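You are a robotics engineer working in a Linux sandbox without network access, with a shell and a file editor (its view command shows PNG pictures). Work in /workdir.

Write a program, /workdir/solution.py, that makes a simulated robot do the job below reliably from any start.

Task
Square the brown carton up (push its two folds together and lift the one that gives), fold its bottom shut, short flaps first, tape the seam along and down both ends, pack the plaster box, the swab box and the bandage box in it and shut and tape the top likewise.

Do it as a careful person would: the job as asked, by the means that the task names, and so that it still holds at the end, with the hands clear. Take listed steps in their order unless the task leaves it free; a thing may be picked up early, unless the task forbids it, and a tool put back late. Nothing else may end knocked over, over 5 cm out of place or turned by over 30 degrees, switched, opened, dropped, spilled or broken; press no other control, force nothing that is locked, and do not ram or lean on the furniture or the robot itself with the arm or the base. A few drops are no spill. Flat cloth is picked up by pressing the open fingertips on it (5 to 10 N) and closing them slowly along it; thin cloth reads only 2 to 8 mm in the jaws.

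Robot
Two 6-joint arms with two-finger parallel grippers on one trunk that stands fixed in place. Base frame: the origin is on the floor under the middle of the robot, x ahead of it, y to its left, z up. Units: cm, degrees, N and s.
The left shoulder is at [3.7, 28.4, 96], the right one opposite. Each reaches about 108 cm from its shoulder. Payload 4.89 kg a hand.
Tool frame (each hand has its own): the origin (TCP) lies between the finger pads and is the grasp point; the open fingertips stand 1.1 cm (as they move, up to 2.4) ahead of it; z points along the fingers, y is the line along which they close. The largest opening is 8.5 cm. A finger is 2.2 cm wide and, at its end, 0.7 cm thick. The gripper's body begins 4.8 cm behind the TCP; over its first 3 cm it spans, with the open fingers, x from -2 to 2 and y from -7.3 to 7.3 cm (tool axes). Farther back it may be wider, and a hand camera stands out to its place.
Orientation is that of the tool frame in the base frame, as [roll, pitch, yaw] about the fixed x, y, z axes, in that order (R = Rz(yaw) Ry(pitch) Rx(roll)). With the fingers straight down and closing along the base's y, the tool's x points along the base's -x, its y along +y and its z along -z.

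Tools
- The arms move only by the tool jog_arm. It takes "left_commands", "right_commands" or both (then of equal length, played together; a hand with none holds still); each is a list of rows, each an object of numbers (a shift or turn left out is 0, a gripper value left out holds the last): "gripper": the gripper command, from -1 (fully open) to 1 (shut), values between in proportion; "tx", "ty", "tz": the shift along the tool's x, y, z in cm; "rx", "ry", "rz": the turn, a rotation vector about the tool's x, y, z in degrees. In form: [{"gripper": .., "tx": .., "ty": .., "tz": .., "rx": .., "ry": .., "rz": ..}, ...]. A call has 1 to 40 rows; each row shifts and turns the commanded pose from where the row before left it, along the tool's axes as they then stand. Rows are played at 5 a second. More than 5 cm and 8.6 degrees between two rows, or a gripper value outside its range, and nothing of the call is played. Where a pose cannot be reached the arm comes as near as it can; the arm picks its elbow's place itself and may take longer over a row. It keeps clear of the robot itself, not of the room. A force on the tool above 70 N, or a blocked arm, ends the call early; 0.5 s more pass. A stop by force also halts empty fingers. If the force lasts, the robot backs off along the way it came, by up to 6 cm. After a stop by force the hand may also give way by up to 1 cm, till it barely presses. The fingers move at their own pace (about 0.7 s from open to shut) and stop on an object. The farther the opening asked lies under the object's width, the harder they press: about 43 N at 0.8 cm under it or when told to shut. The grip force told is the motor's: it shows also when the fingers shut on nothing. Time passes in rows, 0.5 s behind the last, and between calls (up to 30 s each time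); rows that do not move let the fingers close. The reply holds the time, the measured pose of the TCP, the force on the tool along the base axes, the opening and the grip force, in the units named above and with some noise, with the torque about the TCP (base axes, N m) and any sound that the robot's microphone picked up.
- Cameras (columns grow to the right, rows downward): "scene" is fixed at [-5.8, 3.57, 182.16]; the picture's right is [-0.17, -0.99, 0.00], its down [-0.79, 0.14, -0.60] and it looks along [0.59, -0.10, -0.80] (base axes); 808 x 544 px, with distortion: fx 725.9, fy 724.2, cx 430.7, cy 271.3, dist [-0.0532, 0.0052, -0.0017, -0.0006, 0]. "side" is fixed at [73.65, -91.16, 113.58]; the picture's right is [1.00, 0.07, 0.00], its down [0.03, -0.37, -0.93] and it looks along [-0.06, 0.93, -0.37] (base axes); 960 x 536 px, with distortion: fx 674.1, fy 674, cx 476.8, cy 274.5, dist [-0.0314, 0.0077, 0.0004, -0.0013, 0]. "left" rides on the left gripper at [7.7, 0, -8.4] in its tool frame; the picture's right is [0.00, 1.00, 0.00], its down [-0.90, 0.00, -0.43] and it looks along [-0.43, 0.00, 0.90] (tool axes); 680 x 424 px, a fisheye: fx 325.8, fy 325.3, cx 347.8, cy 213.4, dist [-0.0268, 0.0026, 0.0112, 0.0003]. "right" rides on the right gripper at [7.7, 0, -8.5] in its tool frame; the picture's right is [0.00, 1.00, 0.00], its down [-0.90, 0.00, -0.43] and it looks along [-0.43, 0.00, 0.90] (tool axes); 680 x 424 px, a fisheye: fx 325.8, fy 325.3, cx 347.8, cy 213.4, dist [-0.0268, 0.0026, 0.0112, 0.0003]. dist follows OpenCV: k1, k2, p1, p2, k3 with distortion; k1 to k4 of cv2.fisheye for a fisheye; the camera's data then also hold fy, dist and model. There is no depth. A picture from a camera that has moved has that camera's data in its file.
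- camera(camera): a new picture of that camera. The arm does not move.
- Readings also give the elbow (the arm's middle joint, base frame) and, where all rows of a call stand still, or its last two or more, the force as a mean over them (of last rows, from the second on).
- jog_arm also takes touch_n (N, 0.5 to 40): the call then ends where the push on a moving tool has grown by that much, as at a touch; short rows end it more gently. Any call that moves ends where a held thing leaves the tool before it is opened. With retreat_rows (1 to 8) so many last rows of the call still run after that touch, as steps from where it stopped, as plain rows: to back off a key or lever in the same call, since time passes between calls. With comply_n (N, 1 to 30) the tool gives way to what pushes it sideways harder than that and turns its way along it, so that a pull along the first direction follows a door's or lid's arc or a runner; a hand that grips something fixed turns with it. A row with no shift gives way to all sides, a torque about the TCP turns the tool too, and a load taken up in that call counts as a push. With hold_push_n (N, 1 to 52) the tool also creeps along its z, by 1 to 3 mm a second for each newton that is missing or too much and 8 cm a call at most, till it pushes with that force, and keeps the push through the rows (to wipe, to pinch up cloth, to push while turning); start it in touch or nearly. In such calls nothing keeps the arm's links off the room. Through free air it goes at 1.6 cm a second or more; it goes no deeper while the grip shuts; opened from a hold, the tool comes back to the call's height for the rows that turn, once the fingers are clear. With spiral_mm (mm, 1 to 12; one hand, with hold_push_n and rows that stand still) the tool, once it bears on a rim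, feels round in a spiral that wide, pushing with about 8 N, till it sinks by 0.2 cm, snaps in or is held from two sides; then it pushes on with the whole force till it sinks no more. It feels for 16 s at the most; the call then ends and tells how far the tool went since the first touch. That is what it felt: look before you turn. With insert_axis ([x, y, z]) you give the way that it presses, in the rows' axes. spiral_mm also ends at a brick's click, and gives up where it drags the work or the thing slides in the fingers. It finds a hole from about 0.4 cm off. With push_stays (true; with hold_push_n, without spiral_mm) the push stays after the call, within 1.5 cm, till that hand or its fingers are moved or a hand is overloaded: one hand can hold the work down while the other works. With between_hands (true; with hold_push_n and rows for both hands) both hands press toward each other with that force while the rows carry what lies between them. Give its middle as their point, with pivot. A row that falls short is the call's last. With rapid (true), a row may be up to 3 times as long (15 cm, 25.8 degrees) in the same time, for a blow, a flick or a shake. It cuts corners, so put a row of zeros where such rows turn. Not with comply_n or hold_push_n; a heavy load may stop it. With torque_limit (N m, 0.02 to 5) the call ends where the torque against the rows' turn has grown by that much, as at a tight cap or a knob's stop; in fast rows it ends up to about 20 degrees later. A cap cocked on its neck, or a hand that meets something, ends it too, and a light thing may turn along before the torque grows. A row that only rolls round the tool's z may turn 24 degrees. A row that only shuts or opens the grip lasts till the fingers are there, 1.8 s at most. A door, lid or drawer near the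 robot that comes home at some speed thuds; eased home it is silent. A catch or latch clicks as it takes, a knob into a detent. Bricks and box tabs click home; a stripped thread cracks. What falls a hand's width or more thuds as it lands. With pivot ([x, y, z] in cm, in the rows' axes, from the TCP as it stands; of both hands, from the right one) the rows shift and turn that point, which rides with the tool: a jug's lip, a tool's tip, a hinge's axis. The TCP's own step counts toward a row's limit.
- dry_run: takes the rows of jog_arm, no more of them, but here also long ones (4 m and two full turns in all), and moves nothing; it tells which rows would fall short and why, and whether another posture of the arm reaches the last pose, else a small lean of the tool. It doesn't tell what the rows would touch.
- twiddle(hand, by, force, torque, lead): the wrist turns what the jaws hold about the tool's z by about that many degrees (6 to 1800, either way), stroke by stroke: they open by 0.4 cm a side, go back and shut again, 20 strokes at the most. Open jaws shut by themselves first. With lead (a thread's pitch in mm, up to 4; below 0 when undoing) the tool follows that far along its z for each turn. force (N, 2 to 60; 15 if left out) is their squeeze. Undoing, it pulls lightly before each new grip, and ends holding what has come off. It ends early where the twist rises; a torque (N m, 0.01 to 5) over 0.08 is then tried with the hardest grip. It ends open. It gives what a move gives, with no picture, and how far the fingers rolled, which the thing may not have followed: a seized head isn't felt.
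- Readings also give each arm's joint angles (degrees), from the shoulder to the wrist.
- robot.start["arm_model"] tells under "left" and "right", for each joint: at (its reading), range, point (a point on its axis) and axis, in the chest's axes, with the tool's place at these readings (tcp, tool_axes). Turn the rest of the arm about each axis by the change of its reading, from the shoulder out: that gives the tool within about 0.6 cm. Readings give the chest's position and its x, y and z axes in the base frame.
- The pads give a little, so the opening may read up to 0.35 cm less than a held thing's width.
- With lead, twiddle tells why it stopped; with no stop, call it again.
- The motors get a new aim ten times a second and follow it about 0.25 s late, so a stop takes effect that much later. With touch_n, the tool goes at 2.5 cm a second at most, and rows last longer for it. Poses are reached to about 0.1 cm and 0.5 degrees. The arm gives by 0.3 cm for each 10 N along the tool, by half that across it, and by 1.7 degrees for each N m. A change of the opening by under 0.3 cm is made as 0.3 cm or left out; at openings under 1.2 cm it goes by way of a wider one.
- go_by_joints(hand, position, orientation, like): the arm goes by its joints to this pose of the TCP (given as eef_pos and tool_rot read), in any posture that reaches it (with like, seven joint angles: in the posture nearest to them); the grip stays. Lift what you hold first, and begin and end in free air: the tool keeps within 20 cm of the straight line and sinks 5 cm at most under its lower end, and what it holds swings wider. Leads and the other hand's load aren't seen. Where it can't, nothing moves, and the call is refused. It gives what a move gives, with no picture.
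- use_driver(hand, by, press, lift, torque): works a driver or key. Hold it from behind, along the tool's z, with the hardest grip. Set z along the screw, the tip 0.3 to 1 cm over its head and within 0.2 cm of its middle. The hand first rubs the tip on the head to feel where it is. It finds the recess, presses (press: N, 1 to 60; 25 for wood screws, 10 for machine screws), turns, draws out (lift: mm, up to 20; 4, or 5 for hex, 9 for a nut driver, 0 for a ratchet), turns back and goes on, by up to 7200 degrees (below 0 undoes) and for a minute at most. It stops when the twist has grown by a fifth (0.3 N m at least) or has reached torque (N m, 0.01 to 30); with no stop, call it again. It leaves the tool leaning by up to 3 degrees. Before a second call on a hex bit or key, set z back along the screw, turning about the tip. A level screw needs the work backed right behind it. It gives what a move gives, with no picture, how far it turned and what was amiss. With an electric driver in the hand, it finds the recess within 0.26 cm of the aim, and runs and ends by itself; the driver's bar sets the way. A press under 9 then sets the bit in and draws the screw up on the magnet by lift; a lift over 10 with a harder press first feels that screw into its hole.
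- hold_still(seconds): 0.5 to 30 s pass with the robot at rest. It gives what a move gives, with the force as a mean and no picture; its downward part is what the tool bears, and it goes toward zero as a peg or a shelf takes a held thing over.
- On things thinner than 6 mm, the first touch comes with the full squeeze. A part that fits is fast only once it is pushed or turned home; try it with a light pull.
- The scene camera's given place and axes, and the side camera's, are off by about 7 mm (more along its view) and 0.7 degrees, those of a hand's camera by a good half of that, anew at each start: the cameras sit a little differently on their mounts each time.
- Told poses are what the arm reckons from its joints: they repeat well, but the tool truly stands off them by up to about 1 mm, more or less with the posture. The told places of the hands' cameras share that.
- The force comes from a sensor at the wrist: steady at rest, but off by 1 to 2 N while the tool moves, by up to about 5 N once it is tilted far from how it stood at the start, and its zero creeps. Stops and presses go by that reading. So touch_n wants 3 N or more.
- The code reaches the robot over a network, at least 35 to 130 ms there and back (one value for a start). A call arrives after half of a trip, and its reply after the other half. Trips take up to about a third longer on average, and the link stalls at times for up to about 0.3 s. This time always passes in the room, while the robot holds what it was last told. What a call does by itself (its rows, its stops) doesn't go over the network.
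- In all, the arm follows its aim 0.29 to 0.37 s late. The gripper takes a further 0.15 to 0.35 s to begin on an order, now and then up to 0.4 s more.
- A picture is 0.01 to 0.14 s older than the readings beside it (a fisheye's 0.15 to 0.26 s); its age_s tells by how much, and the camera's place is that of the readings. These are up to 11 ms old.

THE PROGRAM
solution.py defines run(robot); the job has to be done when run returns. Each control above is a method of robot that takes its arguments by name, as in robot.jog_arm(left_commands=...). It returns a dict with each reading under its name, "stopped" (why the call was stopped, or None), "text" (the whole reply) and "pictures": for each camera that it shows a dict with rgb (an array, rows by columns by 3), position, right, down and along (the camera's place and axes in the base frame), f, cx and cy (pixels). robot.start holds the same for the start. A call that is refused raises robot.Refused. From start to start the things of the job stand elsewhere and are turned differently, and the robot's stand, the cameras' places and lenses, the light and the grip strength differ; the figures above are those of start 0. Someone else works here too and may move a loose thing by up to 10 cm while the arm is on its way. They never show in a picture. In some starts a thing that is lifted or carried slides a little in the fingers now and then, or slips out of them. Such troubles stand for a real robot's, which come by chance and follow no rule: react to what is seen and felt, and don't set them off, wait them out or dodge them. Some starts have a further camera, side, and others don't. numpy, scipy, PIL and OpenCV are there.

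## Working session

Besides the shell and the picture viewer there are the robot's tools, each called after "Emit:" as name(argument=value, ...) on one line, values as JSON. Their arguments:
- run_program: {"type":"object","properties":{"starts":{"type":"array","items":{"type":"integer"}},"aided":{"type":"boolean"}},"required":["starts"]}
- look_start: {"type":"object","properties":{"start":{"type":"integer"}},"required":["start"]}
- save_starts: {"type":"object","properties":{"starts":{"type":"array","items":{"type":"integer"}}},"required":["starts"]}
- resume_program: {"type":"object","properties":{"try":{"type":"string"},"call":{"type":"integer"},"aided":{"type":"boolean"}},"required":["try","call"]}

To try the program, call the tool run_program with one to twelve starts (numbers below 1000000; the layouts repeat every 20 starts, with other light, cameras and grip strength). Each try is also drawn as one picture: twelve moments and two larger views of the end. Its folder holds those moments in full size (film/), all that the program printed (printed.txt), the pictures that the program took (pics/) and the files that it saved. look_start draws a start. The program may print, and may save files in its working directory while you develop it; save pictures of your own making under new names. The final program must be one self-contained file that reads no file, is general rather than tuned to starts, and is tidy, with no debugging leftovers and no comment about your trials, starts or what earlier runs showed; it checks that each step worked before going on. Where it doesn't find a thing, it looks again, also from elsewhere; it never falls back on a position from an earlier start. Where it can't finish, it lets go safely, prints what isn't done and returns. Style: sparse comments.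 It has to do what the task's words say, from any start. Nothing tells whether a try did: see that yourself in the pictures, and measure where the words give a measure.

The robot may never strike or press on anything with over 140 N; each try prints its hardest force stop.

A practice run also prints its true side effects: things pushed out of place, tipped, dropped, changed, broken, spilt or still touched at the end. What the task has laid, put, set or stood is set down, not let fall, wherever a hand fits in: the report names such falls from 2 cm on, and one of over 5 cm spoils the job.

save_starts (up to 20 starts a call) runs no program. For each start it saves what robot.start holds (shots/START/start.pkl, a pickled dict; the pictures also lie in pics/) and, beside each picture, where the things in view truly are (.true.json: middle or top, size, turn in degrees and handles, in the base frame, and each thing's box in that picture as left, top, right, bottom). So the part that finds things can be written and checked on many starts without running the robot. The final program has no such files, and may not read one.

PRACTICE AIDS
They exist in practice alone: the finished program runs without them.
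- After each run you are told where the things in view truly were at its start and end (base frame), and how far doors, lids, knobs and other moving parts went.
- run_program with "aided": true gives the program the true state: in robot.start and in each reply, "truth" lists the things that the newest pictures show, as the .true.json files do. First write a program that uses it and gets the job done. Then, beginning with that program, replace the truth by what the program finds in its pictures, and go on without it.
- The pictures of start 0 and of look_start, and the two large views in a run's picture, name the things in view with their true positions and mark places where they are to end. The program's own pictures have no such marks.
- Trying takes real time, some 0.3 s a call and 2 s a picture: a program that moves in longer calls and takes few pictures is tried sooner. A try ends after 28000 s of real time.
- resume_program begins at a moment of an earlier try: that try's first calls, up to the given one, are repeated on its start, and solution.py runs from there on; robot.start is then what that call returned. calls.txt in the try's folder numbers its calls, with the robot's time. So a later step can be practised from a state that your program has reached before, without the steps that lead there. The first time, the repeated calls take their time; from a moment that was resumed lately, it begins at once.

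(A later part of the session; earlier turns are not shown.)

Emit:
run_program(starts=[360,362,363,364,366,369,370,375,376,377,378,388])

```text
start 360: the program ran to its end; ended at 598 s after 217 calls; force stops 0; side effects: none; picture: runs/061_start360/film.png
truly, at the start (base frame, cm): brown carton middle [72.1, -14.2, 72.2], turned -45.0 degrees; plaster box middle [44.4, -0.7, 73.6], turned 177.0 degrees; brown carton inside top [69.1, -17.1, 79.8], turned -45.0 degrees; swab box middle [53.0, 6.9, 73.9], turned -32.0 degrees; bandage box middle [67.6, 12.2, 73.8], turned -40.0 degrees; brown carton back bottom flap middle [76.6, -30.9, 73.1], turned to 0.0 degrees (shut 90.0, open 0.0); brown carton right bottom flap middle [79.3, -33.1, 72.4], turned to -0.0 degrees (shut 90.0, open 0.0); brown carton front bottom flap middle [66.0, -20.3, 72.2], turned to 0.0 degrees (shut 90.0, open 0.0); brown carton left bottom flap middle [63.8, -17.5, 72.8], turned to 0.0 degrees (shut 90.0, open 0.0); brown carton back wall middle [82.7, -24.8, 73.1], turned to 178.0 degrees (shut 90.0, open 0.0); brown carton right wall middle [85.2, -27.3, 72.4], turned to 2.0 degrees (shut 90.0, open 0.0); brown carton left wall middle [69.6, -11.7, 72.8], turned to 2.0 degrees (shut 90.0, open 0.0); brown carton left top flap middle [75.4, -5.9, 72.8], turned to 0.0 degrees (shut 90.0, open 0.0); brown carton back top flap middle [88.8, -18.7, 73.1], turned to 0.0 degrees (shut 90.0, open 0.0); brown carton right top flap middle [91.0, -21.4, 72.4], turned to -0.0 degrees (shut 90.0, open 0.0)
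truly, at the end (base frame, cm): brown carton middle [71.4, -11.0, 77.0], turned -49.0 degrees; plaster box middle [68.7, -20.0, 74.3], turned 132.0 degrees; brown carton inside top [65.6, -16.0, 72.8], turned -49.0 degrees; swab box middle [62.1, -12.6, 74.6], turned 130.0 degrees; bandage box middle [68.4, -19.7, 77.7], turned -49.0 degrees; brown carton left top flap middle [60.9, -10.6, 81.4], turned to 90.0 degrees (shut 90.0, open 0.0); brown carton right top flap middle [70.5, -21.8, 81.4], turned to 90.0 degrees (shut 90.0, open 0.0); brown carton left wall middle [58.3, -7.8, 77.0], turned to 88.5 degrees (shut 90.0, open 0.0); brown carton right wall middle [73.1, -24.6, 77.0], turned to 88.5 degrees (shut 90.0, open 0.0); brown carton back top flap middle [62.9, -18.9, 81.8], turned to 90.1 degrees (shut 90.0, open 0.0); brown carton front top flap middle [68.5, -13.5, 81.8], turned to 90.3 degrees (shut 90.0, open 0.0); brown carton left bottom flap middle [60.9, -10.6, 72.5], turned to 89.7 degrees (shut 90.0, open 0.0); brown carton back wall middle [60.1, -21.4, 77.0], turned to 91.5 degrees (shut 90.0, open 0.0); brown carton right bottom flap middle [70.5, -21.8, 72.5], turned to 89.7 degrees (shut 90.0, open 0.0); brown carton back bottom flap middle [62.9, -18.9, 72.2], turned to 90.0 degrees (shut 90.0, open 0.0); brown carton front bottom flap middle [68.5, -13.5, 72.2], turned to 90.0 degrees (shut 90.0, open 0.0)
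truly, parts that move: brown carton back bottom flap turns from 90 (shut) to 0 (open) degrees: 0 at the start, -1.5 to 90.3 on the way, 90 at the end; brown carton right bottom flap turns from 90 (shut) to 0 (open) degrees: -0 at the start, -0 to 97.9 on the way, 89.7 at the end; brown carton front bottom flap turns from 90 (shut) to 0 (open) degrees: 0 at the start, -1.4 to 90.8 on the way, 90 at the end; brown carton left bottom flap turns from 90 (shut) to 0 (open) degrees: 0 at the start, 0 to 100.6 on the way, 89.7 at the end; brown carton back wall turns from 90 (shut) to 0 (open) degrees: 178 at the start, 45.2 to 178 on the way, 91.5 at the end; brown carton right wall turns from 90 (shut) to 0 (open) degrees: 2 at the start, 2 to 134.8 on the way, 88.5 at the end; brown carton left wall turns from 90 (shut) to 0 (open) degrees: 2 at the start, 2 to 134.8 on the way, 88.5 at the end; brown carton left top flap turns from 90 (shut) to 0 (open) degrees: 0 at the start, 0 to 97.8 on the way, 90 at the end
The carton is packed, and taped at both ends.

start 362: the program ran to its end; ended at 631 s after 228 calls; force stops 0; side effects: none; picture: runs/061_start362/film.png
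truly, at the start (base frame, cm): brown carton middle [65.0, -7.1, 72.2], turned -45.0 degrees; plaster box middle [43.1, 3.3, 73.6], turned -44.0 degrees; brown carton inside top [62.0, -10.1, 79.8], turned -45.0 degrees; swab box middle [52.0, 8.6, 73.9], turned 106.0 degrees; bandage box middle [60.0, 17.1, 73.8], turned -28.0 degrees; brown carton front bottom flap middle [58.9, -13.2, 72.2], turned to 0.0 degrees (shut 90.0, open 0.0); brown carton left bottom flap middle [56.7, -10.5, 72.8], turned to 0.0 degrees (shut 90.0, open 0.0); brown carton back bottom flap middle [69.5, -23.8, 73.1], turned to 0.0 degrees (shut 90.0, open 0.0); brown carton right bottom flap middle [72.3, -26.0, 72.4], turned to -0.0 degrees (shut 90.0, open 0.0); brown carton left wall middle [62.5, -4.6, 72.8], turned to 2.0 degrees (shut 90.0, open 0.0); brown carton back wall middle [75.6, -17.7, 73.1], turned to 178.0 degrees (shut 90.0, open 0.0); brown carton right wall middle [78.1, -20.2, 72.4], turned to 2.0 degrees (shut 90.0, open 0.0); brown carton left top flap middle [68.4, 1.2, 72.8], turned to 0.0 degrees (shut 90.0, open 0.0); brown carton front top flap middle [71.1, -1.0, 72.2], turned to 0.0 degrees (shut 90.0, open 0.0); brown carton back top flap middle [81.7, -11.6, 73.1], turned to 0.0 degrees (shut 90.0, open 0.0); carton leaflet middle [87.0, 4.2, 85.3], turned -45.0 degrees
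truly, at the end (base frame, cm): brown carton middle [66.3, -7.0, 77.0], turned -50.0 degrees; plaster box middle [63.8, -16.1, 74.3], turned -49.0 degrees; brown carton inside top [60.4, -12.0, 72.8], turned -50.0 degrees; swab box middle [57.3, -8.5, 74.6], turned -50.0 degrees; bandage box middle [63.2, -15.4, 77.7], turned -49.0 degrees; brown carton left top flap middle [55.9, -6.5, 81.4], turned to 90.0 degrees (shut 90.0, open 0.0); brown carton right top flap middle [65.2, -17.8, 81.4], turned to 90.0 degrees (shut 90.0, open 0.0); brown carton left wall middle [53.3, -3.6, 77.0], turned to 88.3 degrees (shut 90.0, open 0.0); brown carton right wall middle [67.8, -20.7, 77.0], turned to 88.3 degrees (shut 90.0, open 0.0); brown carton back top flap middle [57.7, -14.8, 81.8], turned to 90.1 degrees (shut 90.0, open 0.0); brown carton front top flap middle [63.4, -9.5, 81.8], turned to 90.3 degrees (shut 90.0, open 0.0); brown carton left bottom flap middle [55.9, -6.5, 72.5], turned to 89.7 degrees (shut 90.0, open 0.0); brown carton right bottom flap middle [65.2, -17.8, 72.5], turned to 89.7 degrees (shut 90.0, open 0.0); brown carton back wall middle [54.8, -17.3, 77.0], turned to 91.7 degrees (shut 90.0, open 0.0); red tape gun middle [96.3, -33.0, 74.9], turned 45.0 degrees; brown carton back bottom flap middle [57.7, -14.8, 72.2], turned to 90.0 degrees (shut 90.0, open 0.0)
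truly, parts that move: brown carton front bottom flap turns from 90 (shut) to 0 (open) degrees: 0 at the start, -1.4 to 90.8 on the way, 90 at the end; brown carton left bottom flap turns from 90 (shut) to 0 (open) degrees: 0 at the start, 0 to 100.8 on the way, 89.7 at the end; brown carton back bottom flap turns from 90 (shut) to 0 (open) degrees: 0 at the start, -1.5 to 90.3 on the way, 90 at the end; brown carton right bottom flap turns from 90 (shut) to 0 (open) degrees: -0 at the start, -0 to 98.4 on the way, 89.7 at the end; brown carton left wall turns from 90 (shut) to 0 (open) degrees: 2 at the start, 2 to 134.6 on the way, 88.3 at the end; brown carton back wall turns from 90 (shut) to 0 (open) degrees: 178 at the start, 45.4 to 178 on the way, 91.7 at the end; brown carton right wall turns from 90 (shut) to 0 (open) degrees: 2 at the start, 2 to 134.6 on the way, 88.3 at the end; brown carton left top flap turns from 90 (shut) to 0 (open) degrees: 0 at the start, 0 to 97.4 on the way, 90 at the end
The carton is packed, and taped at both ends.

start 363: the program ran to its end; ended at 679 s after 242 calls; force stops 0; side effects: none; picture: runs/061_start363/film.png
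truly, at the start (base frame, cm): brown carton middle [40.9, -14.1, 72.2], turned -99.0 degrees; plaster box middle [31.5, 13.5, 73.6], turned -103.0 degrees; brown carton inside top [36.8, -13.4, 79.8], turned -99.0 degrees; swab box middle [41.6, 7.5, 73.9], turned -87.0 degrees; bandage box middle [52.6, 12.3, 73.8], turned 164.0 degrees; carton leaflet middle [64.5, -23.2, 85.3], turned -90.0 degrees; brown carton back top flap middle [47.2, -30.2, 73.1], turned to 0.0 degrees (shut 90.0, open 0.0); brown carton right top flap middle [46.2, -33.6, 72.4], turned to -0.0 degrees (shut 90.0, open 0.0); brown carton front top flap middle [49.5, -15.4, 72.2], turned to 0.0 degrees (shut 90.0, open 0.0); brown carton back wall middle [38.6, -28.9, 73.1], turned to 178.0 degrees (shut 90.0, open 0.0); brown carton left top flap middle [49.6, -11.9, 72.8], turned to 0.0 degrees (shut 90.0, open 0.0); brown carton right wall middle [38.1, -32.4, 72.4], turned to 2.0 degrees (shut 90.0, open 0.0); brown carton left wall middle [41.5, -10.6, 72.8], turned to 2.0 degrees (shut 90.0, open 0.0); brown carton back bottom flap middle [30.1, -27.6, 73.1], turned to 0.0 degrees (shut 90.0, open 0.0); red tape gun middle [50.3, -56.7, 74.9], turned -9.0 degrees; brown carton right bottom flap middle [29.9, -31.1, 72.4], turned to -0.0 degrees (shut 90.0, open 0.0)
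truly, at the end (base frame, cm): brown carton middle [46.5, -9.3, 77.0], turned -41.0 degrees; plaster box middle [45.2, -18.1, 74.3], turned 140.0 degrees; brown carton inside top [41.5, -15.1, 72.8], turned -41.0 degrees; swab box middle [37.4, -11.6, 74.6], turned 141.0 degrees; bandage box middle [44.8, -17.9, 77.7], turned 138.0 degrees; brown carton right top flap middle [47.0, -19.8, 81.4], turned to 90.0 degrees (shut 90.0, open 0.0); brown carton left top flap middle [35.7, -10.3, 81.4], turned to 90.0 degrees (shut 90.0, open 0.0); brown carton back top flap middle [38.7, -17.9, 81.8], turned to 90.1 degrees (shut 90.0, open 0.0); brown carton front top flap middle [44.0, -12.2, 81.8], turned to 90.3 degrees (shut 90.0, open 0.0); brown carton right wall middle [49.9, -22.3, 77.0], turned to 91.1 degrees (shut 90.0, open 0.0); brown carton left wall middle [32.9, -7.7, 77.0], turned to 91.1 degrees (shut 90.0, open 0.0); brown carton back wall middle [36.3, -20.8, 77.0], turned to 88.9 degrees (shut 90.0, open 0.0); red tape gun middle [52.7, -57.4, 74.9], turned 0.0 degrees; carton leaflet middle [64.6, -23.2, 85.3], turned -90.0 degrees; brown carton left bottom flap middle [35.7, -10.3, 72.5], turned to 89.7 degrees (shut 90.0, open 0.0); brown carton back bottom flap middle [38.7, -17.9, 72.2], turned to 90.0 degrees (shut 90.0, open 0.0)
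truly, parts that move: brown carton back top flap turns from 90 (shut) to 0 (open) degrees: 0 at the start, -35 to 90.5 on the way, 90.1 at the end; brown carton right top flap turns from 90 (shut) to 0 (open) degrees: -0 at the start, -0 to 97 on the way, 90 at the end; brown carton front top flap turns from 90 (shut) to 0 (open) degrees: 0 at the start, -40.8 to 90.3 on the way, 90.3 at the end; brown carton back wall turns from 90 (shut) to 0 (open) degrees: 178 at the start, 45 to 178 on the way, 88.9 at the end; brown carton left top flap turns from 90 (shut) to 0 (open) degrees: 0 at the start, 0 to 98.2 on the way, 90 at the end; brown carton right wall turns from 90 (shut) to 0 (open) degrees: 2 at the start, 2 to 135 on the way, 91.1 at the end; brown carton left wall turns from 90 (shut) to 0 (open) degrees: 2 at the start, 2 to 135 on the way, 91.1 at the end; brown carton back bottom flap turns from 90 (shut) to 0 (open) degrees: 0 at the start, -2.5 to 90.3 on the way, 90 at the end
The carton is packed, and taped at both ends.

start 364: the program ran to its end; ended at 446 s after 171 calls; force stops 0; side effects: none; picture: runs/061_start364/film.png
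truly, at the start (base frame, cm): brown carton middle [65.0, -18.4, 72.2], turned -51.0 degrees; plaster box middle [39.7, 4.4, 73.6], turned 57.0 degrees; brown carton inside top [61.7, -21.0, 79.8], turned -51.0 degrees; swab box middle [49.3, 2.2, 73.9], turned -134.0 degrees; bandage box middle [59.0, 12.6, 73.8], turned 91.0 degrees; brown carton back bottom flap middle [67.7, -35.5, 73.1], turned to 0.0 degrees (shut 90.0, open 0.0); brown carton right bottom flap middle [70.3, -37.9, 72.4], turned to -0.0 degrees (shut 90.0, open 0.0); brown carton back wall middle [74.4, -30.0, 73.1], turned to 178.0 degrees (shut 90.0, open 0.0); brown carton right wall middle [76.7, -32.7, 72.4], turned to 2.0 degrees (shut 90.0, open 0.0); brown carton front bottom flap middle [58.3, -23.8, 72.2], turned to 0.0 degrees (shut 90.0, open 0.0); brown carton back top flap middle [81.1, -24.5, 73.1], turned to 0.0 degrees (shut 90.0, open 0.0); brown carton left bottom flap middle [56.4, -20.9, 72.8], turned to 0.0 degrees (shut 90.0, open 0.0); brown carton right top flap middle [83.0, -27.5, 72.4], turned to -0.0 degrees (shut 90.0, open 0.0); brown carton left wall middle [62.7, -15.7, 72.8], turned to 2.0 degrees (shut 90.0, open 0.0); carton leaflet middle [86.9, -3.2, 85.3], turned -45.0 degrees; brown carton front top flap middle [71.7, -12.9, 72.2], turned to 0.0 degrees (shut 90.0, open 0.0)
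truly, at the end (base frame, cm): brown carton middle [64.4, -11.4, 77.0], turned -50.0 degrees; plaster box middle [39.7, 4.4, 73.6], turned 57.0 degrees; brown carton inside top [58.5, -16.4, 72.8], turned -50.0 degrees; swab box middle [47.4, 3.8, 73.9], turned -133.0 degrees; bandage box middle [59.0, 12.6, 73.8], turned 91.0 degrees; brown carton right top flap middle [65.8, -25.0, 85.2], turned to -0.0 degrees (shut 90.0, open 0.0); brown carton back top flap middle [52.0, -22.1, 85.5], turned to -15.2 degrees (shut 90.0, open 0.0); brown carton front top flap middle [65.3, -10.7, 85.4], turned to -18.3 degrees (shut 90.0, open 0.0); brown carton left top flap middle [51.4, -7.9, 85.2], turned to -0.0 degrees (shut 90.0, open 0.0); brown carton right wall middle [65.7, -25.0, 77.0], turned to 89.2 degrees (shut 90.0, open 0.0); brown carton back wall middle [52.7, -21.4, 77.0], turned to 90.8 degrees (shut 90.0, open 0.0); brown carton left wall middle [51.4, -7.9, 77.0], turned to 89.2 degrees (shut 90.0, open 0.0); brown carton right bottom flap middle [63.3, -22.1, 72.5], turned to 89.8 degrees (shut 90.0, open 0.0); brown carton front bottom flap middle [61.5, -13.9, 72.2], turned to 90.1 degrees (shut 90.0, open 0.0); brown carton back bottom flap middle [55.7, -19.0, 72.2], turned to 90.0 degrees (shut 90.0, open 0.0); brown carton left bottom flap middle [53.9, -10.8, 72.5], turned to 89.8 degrees (shut 90.0, open 0.0)
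truly, parts that move: brown carton back bottom flap turns from 90 (shut) to 0 (open) degrees: 0 at the start, -3.6 to 90.3 on the way, 90 at the end; brown carton right bottom flap turns from 90 (shut) to 0 (open) degrees: -0 at the start, -0 to 93 on the way, 89.8 at the end; brown carton back wall turns from 90 (shut) to 0 (open) degrees: 178 at the start, 45.5 to 178 on the way, 90.8 at the end; brown carton right wall turns from 90 (shut) to 0 (open) degrees: 2 at the start, 2 to 134.5 on the way, 89.2 at the end; brown carton front bottom flap turns from 90 (shut) to 0 (open) degrees: 0 at the start, -1.4 to 90.5 on the way, 90.1 at the end; brown carton back top flap turns from 90 (shut) to 0 (open) degrees: 0 at the start, -35.1 to 3 on the way, -15.2 at the end; brown carton left bottom flap turns from 90 (shut) to 0 (open) degrees: 0 at the start, 0 to 100.8 on the way, 89.8 at the end; brown carton right top flap turns from 90 (shut) to 0 (open) degrees: -0 at the start, -0 to -0 on the way, -0 at the end
Stopped: cannot get the plaster box into the carton. Not done: pack the plaster box, pack the swab box, pack the bandage box, shut and tape its top.

start 366: the program ran to its end; ended at 611 s after 224 calls; force stops 0; side effects: none; picture: runs/061_start366/film.png
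truly, at the start (base frame, cm): brown carton middle [71.4, -2.4, 72.2], turned -50.0 degrees; plaster box middle [41.8, 16.6, 73.6], turned -44.0 degrees; brown carton inside top [68.2, -5.1, 79.8], turned -50.0 degrees; swab box middle [49.7, 25.5, 73.9], turned -54.0 degrees; bandage box middle [64.3, 27.5, 73.8], turned -132.0 degrees; brown carton back bottom flap middle [74.4, -19.5, 73.1], turned to 0.0 degrees (shut 90.0, open 0.0); brown carton front bottom flap middle [64.8, -7.9, 72.2], turned to 0.0 degrees (shut 90.0, open 0.0); brown carton right bottom flap middle [76.9, -21.9, 72.4], turned to -0.0 degrees (shut 90.0, open 0.0); brown carton left bottom flap middle [62.8, -5.0, 72.8], turned to 0.0 degrees (shut 90.0, open 0.0); brown carton back wall middle [81.0, -14.0, 73.1], turned to 178.0 degrees (shut 90.0, open 0.0); brown carton right wall middle [83.3, -16.7, 72.4], turned to 2.0 degrees (shut 90.0, open 0.0); brown carton left wall middle [69.2, 0.3, 72.8], turned to 2.0 degrees (shut 90.0, open 0.0); carton leaflet middle [90.7, 13.7, 85.3], turned -42.0 degrees; brown carton left top flap middle [75.5, 5.5, 72.8], turned to 0.0 degrees (shut 90.0, open 0.0); brown carton back top flap middle [87.6, -8.4, 73.1], turned to 0.0 degrees (shut 90.0, open 0.0); brown carton right top flap middle [89.6, -11.4, 72.4], turned to -0.0 degrees (shut 90.0, open 0.0)
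truly, at the end (base frame, cm): brown carton middle [70.7, 2.0, 77.0], turned -42.0 degrees; plaster box middle [69.6, -7.2, 74.3], turned -42.0 degrees; brown carton inside top [65.5, -3.7, 72.8], turned -42.0 degrees; swab box middle [62.2, -0.5, 74.6], turned -42.0 degrees; bandage box middle [69.1, -6.7, 77.7], turned 138.0 degrees; brown carton left top flap middle [60.2, 1.2, 81.4], turned to 90.0 degrees (shut 90.0, open 0.0); brown carton right top flap middle [71.0, -8.8, 81.4], turned to 90.0 degrees (shut 90.0, open 0.0); brown carton left wall middle [57.3, 3.7, 77.0], turned to 89.2 degrees (shut 90.0, open 0.0); brown carton right wall middle [73.9, -11.3, 77.0], turned to 89.2 degrees (shut 90.0, open 0.0); brown carton back top flap middle [63.1, -6.7, 81.8], turned to 90.0 degrees (shut 90.0, open 0.0); brown carton front top flap middle [68.1, -0.9, 81.8], turned to 90.3 degrees (shut 90.0, open 0.0); brown carton left bottom flap middle [60.2, 1.2, 72.5], turned to 89.7 degrees (shut 90.0, open 0.0); brown carton back wall middle [60.5, -9.6, 77.0], turned to 90.8 degrees (shut 90.0, open 0.0); brown carton right bottom flap middle [71.0, -8.8, 72.5], turned to 89.7 degrees (shut 90.0, open 0.0); brown carton back bottom flap middle [63.1, -6.7, 72.2], turned to 90.0 degrees (shut 90.0, open 0.0); brown carton front bottom flap middle [68.1, -0.9, 72.2], turned to 90.0 degrees (shut 90.0, open 0.0)
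truly, parts that move: brown carton back bottom flap turns from 90 (shut) to 0 (open) degrees: 0 at the start, -5.2 to 90.3 on the way, 90 at the end; brown carton front bottom flap turns from 90 (shut) to 0 (open) degrees: 0 at the start, -1.4 to 90.5 on the way, 90 at the end; brown carton right bottom flap turns from 90 (shut) to 0 (open) degrees: -0 at the start, -0 to 92.3 on the way, 89.7 at the end; brown carton left bottom flap turns from 90 (shut) to 0 (open) degrees: 0 at the start, 0 to 99.9 on the way, 89.7 at the end; brown carton back wall turns from 90 (shut) to 0 (open) degrees: 178 at the start, 45.3 to 178 on the way, 90.8 at the end; brown carton right wall turns from 90 (shut) to 0 (open) degrees: 2 at the start, 2 to 134.7 on the way, 89.2 at the end; brown carton left wall turns from 90 (shut) to 0 (open) degrees: 2 at the start, 2 to 134.7 on the way, 89.2 at the end; brown carton left top flap turns from 90 (shut) to 0 (open) degrees: 0 at the start, 0 to 98.4 on the way, 90 at the end
The carton is packed, and taped at both ends.

start 369: the program ran to its end; ended at 1559 s after 526 calls; force stops 0; side effects: none; picture: runs/061_start369/film.png
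truly, at the start (base frame, cm): brown carton middle [75.0, -13.7, 72.2], turned -35.0 degrees; plaster box middle [48.2, 4.8, 73.6], turned -97.0 degrees; brown carton inside top [72.6, -17.2, 79.8], turned -35.0 degrees; swab box middle [58.9, 9.9, 73.9], turned -44.0 degrees; bandage box middle [69.1, 14.5, 73.8], turned -7.0 degrees; brown carton front bottom flap middle [70.0, -20.8, 72.2], turned to 0.0 degrees (shut 90.0, open 0.0); brown carton left bottom flap middle [67.4, -18.4, 72.8], turned to 0.0 degrees (shut 90.0, open 0.0); brown carton back bottom flap middle [82.3, -29.4, 73.1], turned to 0.0 degrees (shut 90.0, open 0.0); brown carton right bottom flap middle [85.4, -31.1, 72.4], turned to -0.0 degrees (shut 90.0, open 0.0); brown carton left wall middle [72.1, -11.7, 72.8], turned to 2.0 degrees (shut 90.0, open 0.0); brown carton back wall middle [87.2, -22.3, 73.1], turned to 178.0 degrees (shut 90.0, open 0.0); brown carton right wall middle [90.1, -24.4, 72.4], turned to 2.0 degrees (shut 90.0, open 0.0); brown carton left top flap middle [76.9, -5.0, 72.8], turned to 0.0 degrees (shut 90.0, open 0.0); brown carton front top flap middle [80.0, -6.7, 72.2], turned to 0.0 degrees (shut 90.0, open 0.0); brown carton back top flap middle [92.2, -15.3, 73.1], turned to 0.0 degrees (shut 90.0, open 0.0)
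truly, at the end (base frame, cm): brown carton middle [77.4, -9.6, 77.0], turned -42.0 degrees; plaster box middle [76.2, -18.1, 74.3], turned -42.0 degrees; brown carton inside top [72.2, -15.3, 72.8], turned -42.0 degrees; swab box middle [69.1, -11.3, 74.6], turned -43.0 degrees; bandage box middle [76.1, -17.8, 77.7], turned -42.0 degrees; brown carton back top flap middle [69.0, -18.8, 84.2], turned to 51.5 degrees (shut 90.0, open 0.0); brown carton left top flap middle [66.7, -10.4, 81.6], turned to 87.2 degrees (shut 90.0, open 0.0); brown carton front top flap middle [75.4, -11.8, 84.2], turned to 51.7 degrees (shut 90.0, open 0.0); brown carton left wall middle [63.9, -7.8, 77.0], turned to 90.1 degrees (shut 90.0, open 0.0); brown carton right top flap middle [77.7, -20.3, 81.6], turned to 87.2 degrees (shut 90.0, open 0.0); brown carton back wall middle [67.0, -21.0, 77.0], turned to 89.9 degrees (shut 90.0, open 0.0); brown carton left bottom flap middle [66.7, -10.4, 72.5], turned to 89.7 degrees (shut 90.0, open 0.0); brown carton back bottom flap middle [69.6, -18.2, 72.2], turned to 90.0 degrees (shut 90.0, open 0.0); brown carton front bottom flap middle [74.8, -12.5, 72.2], turned to 90.0 degrees (shut 90.0, open 0.0); brown carton right wall middle [80.5, -22.8, 77.0], turned to 90.1 degrees (shut 90.0, open 0.0); brown carton right bottom flap middle [77.7, -20.2, 72.5], turned to 89.7 degrees (shut 90.0, open 0.0)
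truly, parts that move: brown carton front bottom flap turns from 90 (shut) to 0 (open) degrees: 0 at the start, 0 to 90.6 on the way, 90 at the end; brown carton left bottom flap turns from 90 (shut) to 0 (open) degrees: 0 at the start, 0 to 99.8 on the way, 89.7 at the end; brown carton back bottom flap turns from 90 (shut) to 0 (open) degrees: 0 at the start, 0 to 90.3 on the way, 90 at the end; brown carton right bottom flap turns from 90 (shut) to 0 (open) degrees: -0 at the start, -0 to 97.8 on the way, 89.7 at the end; brown carton left wall turns from 90 (shut) to 0 (open) degrees: 2 at the start, 2 to 134.8 on the way, 90.1 at the end; brown carton back wall turns from 90 (shut) to 0 (open) degrees: 178 at the start, 45.2 to 178 on the way, 89.9 at the end; brown carton right wall turns from 90 (shut) to 0 (open) degrees: 2 at the start, 2 to 134.8 on the way, 90.1 at the end; brown carton left top flap turns from 90 (shut) to 0 (open) degrees: 0 at the start, 0 to 99.6 on the way, 87.2 at the end
Stopped: no way for the arms to look. Not done: shut and tape its top.

start 370: the program ran to its end; ended at 591 s after 218 calls; force stops 0; side effects: none; picture: runs/061_start370/film.png
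truly, at the start (base frame, cm): brown carton middle [65.0, 0.0, 72.2], turned -45.0 degrees; plaster box middle [41.9, 10.7, 73.6], turned 55.0 degrees; brown carton inside top [62.0, -3.0, 79.8], turned -45.0 degrees; swab box middle [47.2, 21.5, 73.9], turned -86.0 degrees; bandage box middle [55.5, 26.5, 73.8], turned -45.0 degrees; brown carton back bottom flap middle [69.5, -16.7, 73.1], turned to 0.0 degrees (shut 90.0, open 0.0); brown carton right bottom flap middle [72.3, -18.9, 72.4], turned to -0.0 degrees (shut 90.0, open 0.0); brown carton front bottom flap middle [58.9, -6.1, 72.2], turned to 0.0 degrees (shut 90.0, open 0.0); brown carton left bottom flap middle [56.7, -3.4, 72.8], turned to 0.0 degrees (shut 90.0, open 0.0); brown carton back wall middle [75.6, -10.6, 73.1], turned to 178.0 degrees (shut 90.0, open 0.0); brown carton right wall middle [78.1, -13.1, 72.4], turned to 2.0 degrees (shut 90.0, open 0.0); brown carton left top flap middle [68.4, 8.3, 72.8], turned to 0.0 degrees (shut 90.0, open 0.0); brown carton left wall middle [62.5, 2.5, 72.8], turned to 2.0 degrees (shut 90.0, open 0.0); brown carton back top flap middle [81.7, -4.5, 73.1], turned to 0.0 degrees (shut 90.0, open 0.0); brown carton front top flap middle [71.1, 6.1, 72.2], turned to 0.0 degrees (shut 90.0, open 0.0); brown carton right top flap middle [83.9, -7.3, 72.4], turned to -0.0 degrees (shut 90.0, open 0.0)
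truly, at the end (base frame, cm): brown carton middle [67.9, 3.8, 77.0], turned -32.0 degrees; plaster box middle [68.6, -5.5, 74.3], turned -31.0 degrees; brown carton inside top [63.8, -2.7, 72.8], turned -32.0 degrees; swab box middle [59.9, -0.2, 74.6], turned -31.0 degrees; bandage box middle [67.9, -5.1, 77.7], turned -32.0 degrees; brown carton left top flap middle [57.5, 1.2, 81.4], turned to 90.0 degrees (shut 90.0, open 0.0); brown carton right top flap middle [70.1, -6.5, 81.4], turned to 90.0 degrees (shut 90.0, open 0.0); brown carton left wall middle [54.3, 3.2, 77.0], turned to 90.2 degrees (shut 90.0, open 0.0); brown carton right wall middle [73.3, -8.6, 77.0], turned to 90.2 degrees (shut 90.0, open 0.0); brown carton back top flap middle [61.8, -6.0, 81.8], turned to 90.1 degrees (shut 90.0, open 0.0); brown carton front top flap middle [65.9, 0.6, 81.8], turned to 90.3 degrees (shut 90.0, open 0.0); brown carton back wall middle [59.8, -9.2, 77.0], turned to 89.8 degrees (shut 90.0, open 0.0); brown carton left bottom flap middle [57.5, 1.2, 72.5], turned to 89.7 degrees (shut 90.0, open 0.0); brown carton right bottom flap middle [70.1, -6.5, 72.5], turned to 89.7 degrees (shut 90.0, open 0.0); red tape gun middle [96.1, -26.4, 74.9], turned 44.0 degrees; brown carton front bottom flap middle [65.9, 0.6, 72.2], turned to 90.0 degrees (shut 90.0, open 0.0)
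truly, parts that move: brown carton back bottom flap turns from 90 (shut) to 0 (open) degrees: 0 at the start, -5.4 to 90.3 on the way, 90 at the end; brown carton right bottom flap turns from 90 (shut) to 0 (open) degrees: -0 at the start, -0 to 92 on the way, 89.7 at the end; brown carton front bottom flap turns from 90 (shut) to 0 (open) degrees: 0 at the start, -1.4 to 90.4 on the way, 90 at the end; brown carton left bottom flap turns from 90 (shut) to 0 (open) degrees: 0 at the start, 0 to 99.2 on the way, 89.7 at the end; brown carton back wall turns from 90 (shut) to 0 (open) degrees: 178 at the start, 45.3 to 178 on the way, 89.8 at the end; brown carton right wall turns from 90 (shut) to 0 (open) degrees: 2 at the start, 2 to 134.7 on the way, 90.2 at the end; brown carton left top flap turns from 90 (shut) to 0 (open) degrees: 0 at the start, 0 to 96.4 on the way, 90 at the end; brown carton left wall turns from 90 (shut) to 0 (open) degrees: 2 at the start, 2 to 134.7 on the way, 90.2 at the end
The carton is packed, and taped at both ends.

start 375: the program ran to its end; ended at 607 s after 219 calls; force stops 0; side effects: none; picture: runs/061_start375/film.png
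truly, at the start (base frame, cm): brown carton middle [77.5, -16.9, 72.2], turned -53.0 degrees; plaster box middle [51.9, 0.7, 73.6], turned 175.0 degrees; brown carton inside top [74.2, -19.5, 79.8], turned -53.0 degrees; swab box middle [56.8, 11.8, 73.9], turned -46.0 degrees; bandage box middle [69.6, 14.1, 73.8], turned 120.0 degrees; brown carton left bottom flap middle [68.8, -19.1, 72.8], turned to 0.0 degrees (shut 90.0, open 0.0); brown carton front bottom flap middle [70.6, -22.2, 72.2], turned to 0.0 degrees (shut 90.0, open 0.0); brown carton back bottom flap middle [79.7, -34.1, 73.1], turned to 0.0 degrees (shut 90.0, open 0.0); brown carton right bottom flap middle [82.1, -36.7, 72.4], turned to -0.0 degrees (shut 90.0, open 0.0); brown carton left wall middle [75.4, -14.1, 72.8], turned to 2.0 degrees (shut 90.0, open 0.0)
truly, at the end (base frame, cm): brown carton middle [75.2, -6.5, 77.0], turned -43.0 degrees; plaster box middle [73.4, -15.3, 74.3], turned 136.0 degrees; brown carton inside top [70.0, -12.1, 72.8], turned -43.0 degrees; swab box middle [66.2, -8.3, 74.6], turned -42.0 degrees; bandage box middle [73.4, -15.0, 77.7], turned 137.0 degrees; brown carton left top flap middle [64.6, -7.1, 81.4], turned to 90.0 degrees (shut 90.0, open 0.0); brown carton right top flap middle [75.4, -17.1, 81.4], turned to 90.0 degrees (shut 90.0, open 0.0); brown carton left wall middle [61.8, -4.5, 77.0], turned to 90.1 degrees (shut 90.0, open 0.0); brown carton right wall middle [78.2, -19.7, 77.0], turned to 90.1 degrees (shut 90.0, open 0.0); brown carton back top flap middle [67.4, -14.9, 81.8], turned to 90.1 degrees (shut 90.0, open 0.0); brown carton front top flap middle [72.6, -9.3, 81.8], turned to 90.3 degrees (shut 90.0, open 0.0);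 brown carton left bottom flap middle [64.6, -7.1, 72.5], turned to 89.7 degrees (shut 90.0, open 0.0); brown carton back wall middle [64.8, -17.7, 77.0], turned to 89.9 degrees (shut 90.0, open 0.0); brown carton right bottom flap middle [75.4, -17.1, 72.5], turned to 89.7 degrees (shut 90.0, open 0.0); brown carton back bottom flap middle [67.4, -14.9, 72.2], turned to 90.0 degrees (shut 90.0, open 0.0); brown carton front bottom flap middle [72.6, -9.3, 72.2], turned to 90.0 degrees (shut 90.0, open 0.0)
truly, parts that move: brown carton left bottom flap turns from 90 (shut) to 0 (open) degrees: 0 at the start, 0 to 100.6 on the way, 89.7 at the end; brown carton front bottom flap turns from 90 (shut) to 0 (open) degrees: 0 at the start, -1.4 to 90.5 on the way, 90 at the end; brown carton back bottom flap turns from 90 (shut) to 0 (open) degrees: 0 at the start, -6 to 90.3 on the way, 90 at the end; brown carton right bottom flap turns from 90 (shut) to 0 (open) degrees: -0 at the start, -0 to 93 on the way, 89.7 at the end; brown carton left wall turns from 90 (shut) to 0 (open) degrees: 2 at the start, 2 to 134.5 on the way, 90.1 at the end; brown carton right wall turns from 90 (shut) to 0 (open) degrees: 2 at the start, 2 to 134.5 on the way, 90.1 at the end; brown carton back wall turns from 90 (shut) to 0 (open) degrees: 178 at the start, 45.5 to 178 on the way, 89.9 at the end; brown carton right top flap turns from 90 (shut) to 0 (open) degrees: -0 at the start, -0 to 96.9 on the way, 90 at the end
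The carton is packed, and taped at both ends.

start 376: the program ran to its end; ended at 615 s after 222 calls; force stops 0; side effects: none; picture: runs/061_start376/film.png
truly, at the start (base frame, cm): brown carton middle [68.6, -3.6, 72.2], turned -45.0 degrees; plaster box middle [44.0, 6.9, 73.6], turned -9.0 degrees; brown carton inside top [65.6, -6.5, 79.8], turned -45.0 degrees; swab box middle [50.3, 18.5, 73.9], turned -106.0 degrees; bandage box middle [57.3, 27.4, 73.8], turned -122.0 degrees; brown carton left bottom flap middle [60.2, -6.9, 72.8], turned to 0.0 degrees (shut 90.0, open 0.0); brown carton front bottom flap middle [62.5, -9.7, 72.2], turned to 0.0 degrees (shut 90.0, open 0.0); brown carton left wall middle [66.1, -1.1, 72.8], turned to 2.0 degrees (shut 90.0, open 0.0); brown carton back bottom flap middle [73.1, -20.3, 73.1], turned to 0.0 degrees (shut 90.0, open 0.0); brown carton right bottom flap middle [75.8, -22.5, 72.4], turned to -0.0 degrees (shut 90.0, open 0.0); brown carton back wall middle [79.2, -14.2, 73.1], turned to 178.0 degrees (shut 90.0, open 0.0); brown carton left top flap middle [71.9, 4.8, 72.8], turned to 0.0 degrees (shut 90.0, open 0.0); brown carton front top flap middle [74.7, 2.5, 72.2], turned to 0.0 degrees (shut 90.0, open 0.0); brown carton right wall middle [81.7, -16.7, 72.4], turned to 2.0 degrees (shut 90.0, open 0.0)
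truly, at the end (base frame, cm): brown carton middle [73.1, -1.5, 77.0], turned -33.0 degrees; plaster box middle [73.2, -10.7, 74.3], turned -33.0 degrees; brown carton inside top [68.9, -7.9, 72.8], turned -33.0 degrees; swab box middle [64.8, -5.5, 74.6], turned 149.0 degrees; bandage box middle [73.1, -10.3, 77.7], turned 149.0 degrees; brown carton left top flap middle [62.9, -4.0, 81.4], turned to 90.0 degrees (shut 90.0, open 0.0); brown carton right top flap middle [75.2, -12.1, 81.4], turned to 90.0 degrees (shut 90.0, open 0.0); brown carton left wall middle [59.6, -2.0, 77.0], turned to 88.6 degrees (shut 90.0, open 0.0); brown carton back top flap middle [67.1, -11.4, 81.8], turned to 90.1 degrees (shut 90.0, open 0.0); brown carton right wall middle [78.5, -14.1, 77.0], turned to 88.6 degrees (shut 90.0, open 0.0); brown carton front top flap middle [71.0, -4.7, 81.8], turned to 90.3 degrees (shut 90.0, open 0.0); brown carton back wall middle [65.0, -14.6, 77.0], turned to 91.4 degrees (shut 90.0, open 0.0); brown carton left bottom flap middle [62.9, -4.0, 72.5], turned to 89.7 degrees (shut 90.0, open 0.0); brown carton right bottom flap middle [75.2, -12.1, 72.5], turned to 89.7 degrees (shut 90.0, open 0.0); brown carton back bottom flap middle [67.1, -11.4, 72.2], turned to 90.0 degrees (shut 90.0, open 0.0); brown carton front bottom flap middle [71.0, -4.7, 72.2], turned to 90.0 degrees (shut 90.0, open 0.0)
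truly, parts that move: brown carton left bottom flap turns from 90 (shut) to 0 (open) degrees: 0 at the start, 0 to 101.9 on the way, 89.7 at the end; brown carton front bottom flap turns from 90 (shut) to 0 (open) degrees: 0 at the start, -1.4 to 91 on the way, 90 at the end; brown carton left wall turns from 90 (shut) to 0 (open) degrees: 2 at the start, 2 to 134.6 on the way, 88.6 at the end; brown carton back bottom flap turns from 90 (shut) to 0 (open) degrees: 0 at the start, -5 to 90.3 on the way, 90 at the end; brown carton right bottom flap turns from 90 (shut) to 0 (open) degrees: -0 at the start, -0 to 99 on the way, 89.7 at the end; brown carton back wall turns from 90 (shut) to 0 (open) degrees: 178 at the start, 45.4 to 178 on the way, 91.4 at the end; brown carton left top flap turns from 90 (shut) to 0 (open) degrees: 0 at the start, 0 to 98.1 on the way, 90 at the end; brown carton front top flap turns from 90 (shut) to 0 (open) degrees: 0 at the start, -34 to 90.3 on the way, 90.3 at the end
The carton is packed, and taped at both ends.

start 377: the program ran to its end; ended at 603 s after 219 calls; force stops 0; side effects: none; picture: runs/061_start377/film.png
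truly, at the start (base frame, cm): brown carton middle [65.9, -0.8, 72.2], turned -29.0 degrees; plaster box middle [47.0, 14.1, 73.6], turned 133.0 degrees; brown carton inside top [63.9, -4.5, 79.8], turned -29.0 degrees; swab box middle [56.0, 19.3, 73.9], turned -48.0 degrees; bandage box middle [57.7, 33.7, 73.8], turned 83.0 degrees; brown carton back bottom flap middle [74.8, -15.7, 73.1], turned to 0.0 degrees (shut 90.0, open 0.0); brown carton front bottom flap middle [61.7, -8.4, 72.2], turned to 0.0 degrees (shut 90.0, open 0.0); brown carton left bottom flap middle [58.8, -6.3, 72.8], turned to 0.0 degrees (shut 90.0, open 0.0); brown carton right bottom flap middle [78.0, -17.1, 72.4], turned to -0.0 degrees (shut 90.0, open 0.0); brown carton back wall middle [79.0, -8.2, 73.1], turned to 178.0 degrees (shut 90.0, open 0.0); brown carton left wall middle [62.9, 0.9, 72.8], turned to 2.0 degrees (shut 90.0, open 0.0); brown carton right wall middle [82.1, -10.0, 72.4], turned to 2.0 degrees (shut 90.0, open 0.0); brown carton back top flap middle [83.2, -0.7, 73.1], turned to 0.0 degrees (shut 90.0, open 0.0); brown carton front top flap middle [70.2, 6.7, 72.2], turned to 0.0 degrees (shut 90.0, open 0.0); brown carton left top flap middle [66.9, 8.1, 72.8], turned to 0.0 degrees (shut 90.0, open 0.0); brown carton right top flap middle [86.1, -2.8, 72.4], turned to -0.0 degrees (shut 90.0, open 0.0)
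truly, at the end (base frame, cm): brown carton middle [72.3, 4.9, 77.0], turned -31.0 degrees; plaster box middle [72.9, -4.4, 74.3], turned 149.0 degrees; brown carton inside top [68.3, -1.7, 72.8], turned -31.0 degrees; swab box middle [64.4, 0.9, 74.6], turned 150.0 degrees; bandage box middle [72.4, -4.3, 77.7], turned -32.0 degrees; brown carton left top flap middle [62.2, 2.1, 81.4], turned to 90.0 degrees (shut 90.0, open 0.0); brown carton right top flap middle [74.8, -5.6, 81.4], turned to 90.0 degrees (shut 90.0, open 0.0); brown carton left wall middle [58.8, 4.0, 77.0], turned to 88.8 degrees (shut 90.0, open 0.0); brown carton back top flap middle [66.6, -5.1, 81.8], turned to 90.1 degrees (shut 90.0, open 0.0); brown carton right wall middle [78.1, -7.5, 77.0], turned to 88.8 degrees (shut 90.0, open 0.0); brown carton front top flap middle [70.3, 1.7, 81.8], turned to 90.3 degrees (shut 90.0, open 0.0); brown carton back wall middle [64.7, -8.4, 77.0], turned to 91.2 degrees (shut 90.0, open 0.0); brown carton left bottom flap middle [62.2, 2.1, 72.5], turned to 89.7 degrees (shut 90.0, open 0.0); brown carton right bottom flap middle [74.8, -5.6, 72.5], turned to 89.7 degrees (shut 90.0, open 0.0); brown carton back bottom flap middle [66.6, -5.1, 72.2], turned to 90.0 degrees (shut 90.0, open 0.0); brown carton front bottom flap middle [70.3, 1.7, 72.2], turned to 90.0 degrees (shut 90.0, open 0.0)
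truly, parts that move: brown carton back bottom flap turns from 90 (shut) to 0 (open) degrees: 0 at the start, -2.4 to 90.3 on the way, 90 at the end; brown carton front bottom flap turns from 90 (shut) to 0 (open) degrees: 0 at the start, -1.4 to 90.9 on the way, 90 at the end; brown carton left bottom flap turns from 90 (shut) to 0 (open) degrees: 0 at the start, 0 to 99.6 on the way, 89.7 at the end; brown carton right bottom flap turns from 90 (shut) to 0 (open) degrees: -0 at the start, -0 to 97.9 on the way, 89.7 at the end; brown carton back wall turns from 90 (shut) to 0 (open) degrees: 178 at the start, 45.3 to 178 on the way, 91.2 at the end; brown carton left wall turns from 90 (shut) to 0 (open) degrees: 2 at the start, 2 to 134.7 on the way, 88.8 at the end; brown carton right wall turns from 90 (shut) to 0 (open) degrees: 2 at the start, 2 to 134.7 on the way, 88.8 at the end; brown carton back top flap turns from 90 (shut) to 0 (open) degrees: 0 at the start, -34.4 to 90.3 on the way, 90.1 at the end
The carton is packed, and taped at both ends.

start 378: the program ran to its end; ended at 619 s after 228 calls; force stops 0; side effects: none; picture: runs/061_start378/film.png
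truly, at the start (base frame, cm): brown carton middle [75.6, -10.6, 72.2], turned -45.0 degrees; plaster box middle [52.7, 2.5, 73.6], turned -45.0 degrees; brown carton inside top [72.7, -13.6, 79.8], turned -45.0 degrees; swab box middle [59.5, 10.3, 73.9], turned 141.0 degrees; bandage box middle [63.1, 19.7, 73.8], turned -144.0 degrees; brown carton back bottom flap middle [80.1, -27.3, 73.1], turned to 0.0 degrees (shut 90.0, open 0.0); brown carton right bottom flap middle [82.9, -29.5, 72.4], turned to -0.0 degrees (shut 90.0, open 0.0); brown carton front bottom flap middle [69.5, -16.7, 72.2], turned to 0.0 degrees (shut 90.0, open 0.0); brown carton left bottom flap middle [67.3, -14.0, 72.8], turned to 0.0 degrees (shut 90.0, open 0.0); brown carton back wall middle [86.2, -21.2, 73.1], turned to 178.0 degrees (shut 90.0, open 0.0); brown carton right wall middle [88.7, -23.7, 72.4], turned to 2.0 degrees (shut 90.0, open 0.0); brown carton left wall middle [73.1, -8.1, 72.8], turned to 2.0 degrees (shut 90.0, open 0.0); brown carton back top flap middle [92.3, -15.1, 73.1], turned to 0.0 degrees (shut 90.0, open 0.0); brown carton right top flap middle [94.5, -17.9, 72.4], turned to -0.0 degrees (shut 90.0, open 0.0); brown carton front top flap middle [81.7, -4.5, 72.2], turned to 0.0 degrees (shut 90.0, open 0.0); brown carton left top flap middle [79.0, -2.3, 72.8], turned to 0.0 degrees (shut 90.0, open 0.0)
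truly, at the end (base frame, cm): brown carton middle [77.0, -9.5, 77.0], turned -43.0 degrees; plaster box middle [75.4, -18.6, 74.3], turned -43.0 degrees; brown carton inside top [71.7, -15.1, 72.8], turned -43.0 degrees; swab box middle [68.0, -11.3, 74.6], turned 135.0 degrees; bandage box middle [75.0, -17.9, 77.7], turned 137.0 degrees; brown carton left top flap middle [66.3, -10.0, 81.4], turned to 90.0 degrees (shut 90.0, open 0.0); brown carton right top flap middle [77.0, -20.1, 81.4], turned to 90.0 degrees (shut 90.0, open 0.0); brown carton left wall middle [63.5, -7.4, 77.0], turned to 90.5 degrees (shut 90.0, open 0.0); brown carton right wall middle [79.8, -22.8, 77.0], turned to 90.5 degrees (shut 90.0, open 0.0); brown carton back top flap middle [68.9, -17.8, 81.8], turned to 90.1 degrees (shut 90.0, open 0.0); brown carton front top flap middle [74.4, -12.3, 81.8], turned to 90.3 degrees (shut 90.0, open 0.0); brown carton left bottom flap middle [66.3, -10.0, 72.5], turned to 89.7 degrees (shut 90.0, open 0.0); brown carton back wall middle [66.3, -20.6, 77.0], turned to 89.5 degrees (shut 90.0, open 0.0); brown carton right bottom flap middle [77.0, -20.1, 72.5], turned to 89.7 degrees (shut 90.0, open 0.0); brown carton back bottom flap middle [68.9, -17.8, 72.2], turned to 90.0 degrees (shut 90.0, open 0.0); brown carton front bottom flap middle [74.4, -12.3, 72.2], turned to 90.0 degrees (shut 90.0, open 0.0)
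truly, parts that move: brown carton back bottom flap turns from 90 (shut) to 0 (open) degrees: 0 at the start, -1.5 to 90.3 on the way, 90 at the end; brown carton right bottom flap turns from 90 (shut) to 0 (open) degrees: -0 at the start, -0 to 97 on the way, 89.7 at the end; brown carton front bottom flap turns from 90 (shut) to 0 (open) degrees: 0 at the start, -1.2 to 90.6 on the way, 90 at the end; brown carton left bottom flap turns from 90 (shut) to 0 (open) degrees: 0 at the start, 0 to 99.8 on the way, 89.7 at the end; brown carton back wall turns from 90 (shut) to 0 (open) degrees: 178 at the start, 45.2 to 178 on the way, 89.5 at the end; brown carton right wall turns from 90 (shut) to 0 (open) degrees: 2 at the start, 2 to 134.8 on the way, 90.5 at the end; brown carton left wall turns from 90 (shut) to 0 (open) degrees: 2 at the start, 2 to 134.8 on the way, 90.5 at the end; brown carton back top flap turns from 90 (shut) to 0 (open) degrees: 0 at the start, -32.9 to 90.3 on the way, 90.1 at the end
The carton is packed, and taped at both ends.

start 388: the program ran to its end; ended at 648 s after 238 calls; force stops 0; side effects: none; picture: runs/061_start388/film.png
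truly, at the start (base frame, cm): brown carton middle [71.5, -13.7, 72.2], turned -40.0 degrees; plaster box middle [43.4, 11.0, 73.6], turned -46.0 degrees; brown carton inside top [68.8, -16.9, 79.8], turned -40.0 degrees; swab box middle [49.1, 19.6, 73.9], turned -16.0 degrees; bandage box middle [57.9, 26.6, 73.8], turned 175.0 degrees; brown carton left bottom flap middle [63.5, -17.7, 72.8], turned to 0.0 degrees (shut 90.0, open 0.0); brown carton front bottom flap middle [65.9, -20.3, 72.2], turned to 0.0 degrees (shut 90.0, open 0.0); brown carton left wall middle [68.8, -11.4, 72.8], turned to 2.0 degrees (shut 90.0, open 0.0); brown carton left top flap middle [74.1, -5.1, 72.8], turned to 0.0 degrees (shut 90.0, open 0.0); brown carton back bottom flap middle [77.4, -29.9, 73.1], turned to 0.0 degrees (shut 90.0, open 0.0); brown carton front top flap middle [77.1, -7.1, 72.2], turned to 0.0 degrees (shut 90.0, open 0.0); brown carton back wall middle [82.9, -23.3, 73.1], turned to 178.0 degrees (shut 90.0, open 0.0); brown carton right bottom flap middle [80.3, -31.9, 72.4], turned to -0.0 degrees (shut 90.0, open 0.0); carton leaflet middle [91.9, 6.0, 85.3], turned -45.0 degrees; brown carton right wall middle [85.6, -25.6, 72.4], turned to 2.0 degrees (shut 90.0, open 0.0)
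truly, at the end (base frame, cm): brown carton middle [71.8, -3.2, 77.0], turned -44.0 degrees; plaster box middle [70.1, -12.1, 74.3], turned -44.0 degrees; brown carton inside top [66.5, -8.8, 72.8], turned -44.0 degrees; swab box middle [62.9, -5.0, 74.6], turned 136.0 degrees; bandage box middle [69.8, -11.6, 77.7], turned 136.0 degrees; brown carton left top flap middle [61.1, -3.7, 81.4], turned to 90.0 degrees (shut 90.0, open 0.0); brown carton right top flap middle [71.8, -13.9, 81.4], turned to 90.0 degrees (shut 90.0, open 0.0); brown carton left wall middle [58.4, -1.1, 77.0], turned to 89.9 degrees (shut 90.0, open 0.0); brown carton right wall middle [74.5, -16.5, 77.0], turned to 89.9 degrees (shut 90.0, open 0.0); brown carton back top flap middle [63.8, -11.6, 81.8], turned to 90.1 degrees (shut 90.0, open 0.0); brown carton front top flap middle [69.1, -6.0, 81.8], turned to 90.3 degrees (shut 90.0, open 0.0); brown carton left bottom flap middle [61.1, -3.7, 72.5], turned to 89.7 degrees (shut 90.0, open 0.0); brown carton back wall middle [61.2, -14.3, 77.0], turned to 90.1 degrees (shut 90.0, open 0.0); brown carton right bottom flap middle [71.8, -13.9, 72.5], turned to 89.7 degrees (shut 90.0, open 0.0); brown carton back bottom flap middle [63.8, -11.6, 72.2], turned to 90.0 degrees (shut 90.0, open 0.0); red tape gun middle [100.4, -29.1, 74.9], turned 36.0 degrees
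truly, parts that move: brown carton left bottom flap turns from 90 (shut) to 0 (open) degrees: 0 at the start, 0 to 101.4 on the way, 89.7 at the end; brown carton front bottom flap turns from 90 (shut) to 0 (open) degrees: 0 at the start, -1.5 to 90.6 on the way, 90 at the end; brown carton left wall turns from 90 (shut) to 0 (open) degrees: 2 at the start, 2 to 134.6 on the way, 89.9 at the end; brown carton left top flap turns from 90 (shut) to 0 (open) degrees: 0 at the start, 0 to 97.9 on the way, 90 at the end; brown carton back bottom flap turns from 90 (shut) to 0 (open) degrees: 0 at the start, -5.2 to 90.3 on the way, 90 at the end; brown carton front top flap turns from 90 (shut) to 0 (open) degrees: 0 at the start, -37.5 to 90.3 on the way, 90.3 at the end; brown carton back wall turns from 90 (shut) to 0 (open) degrees: 178 at the start, 45.4 to 178 on the way, 90.1 at the end; brown carton right bottom flap turns from 90 (shut) to 0 (open) degrees: -0 at the start, -0 to 93.6 on the way, 89.7 at the end
The carton is packed, and taped at both ends.
```

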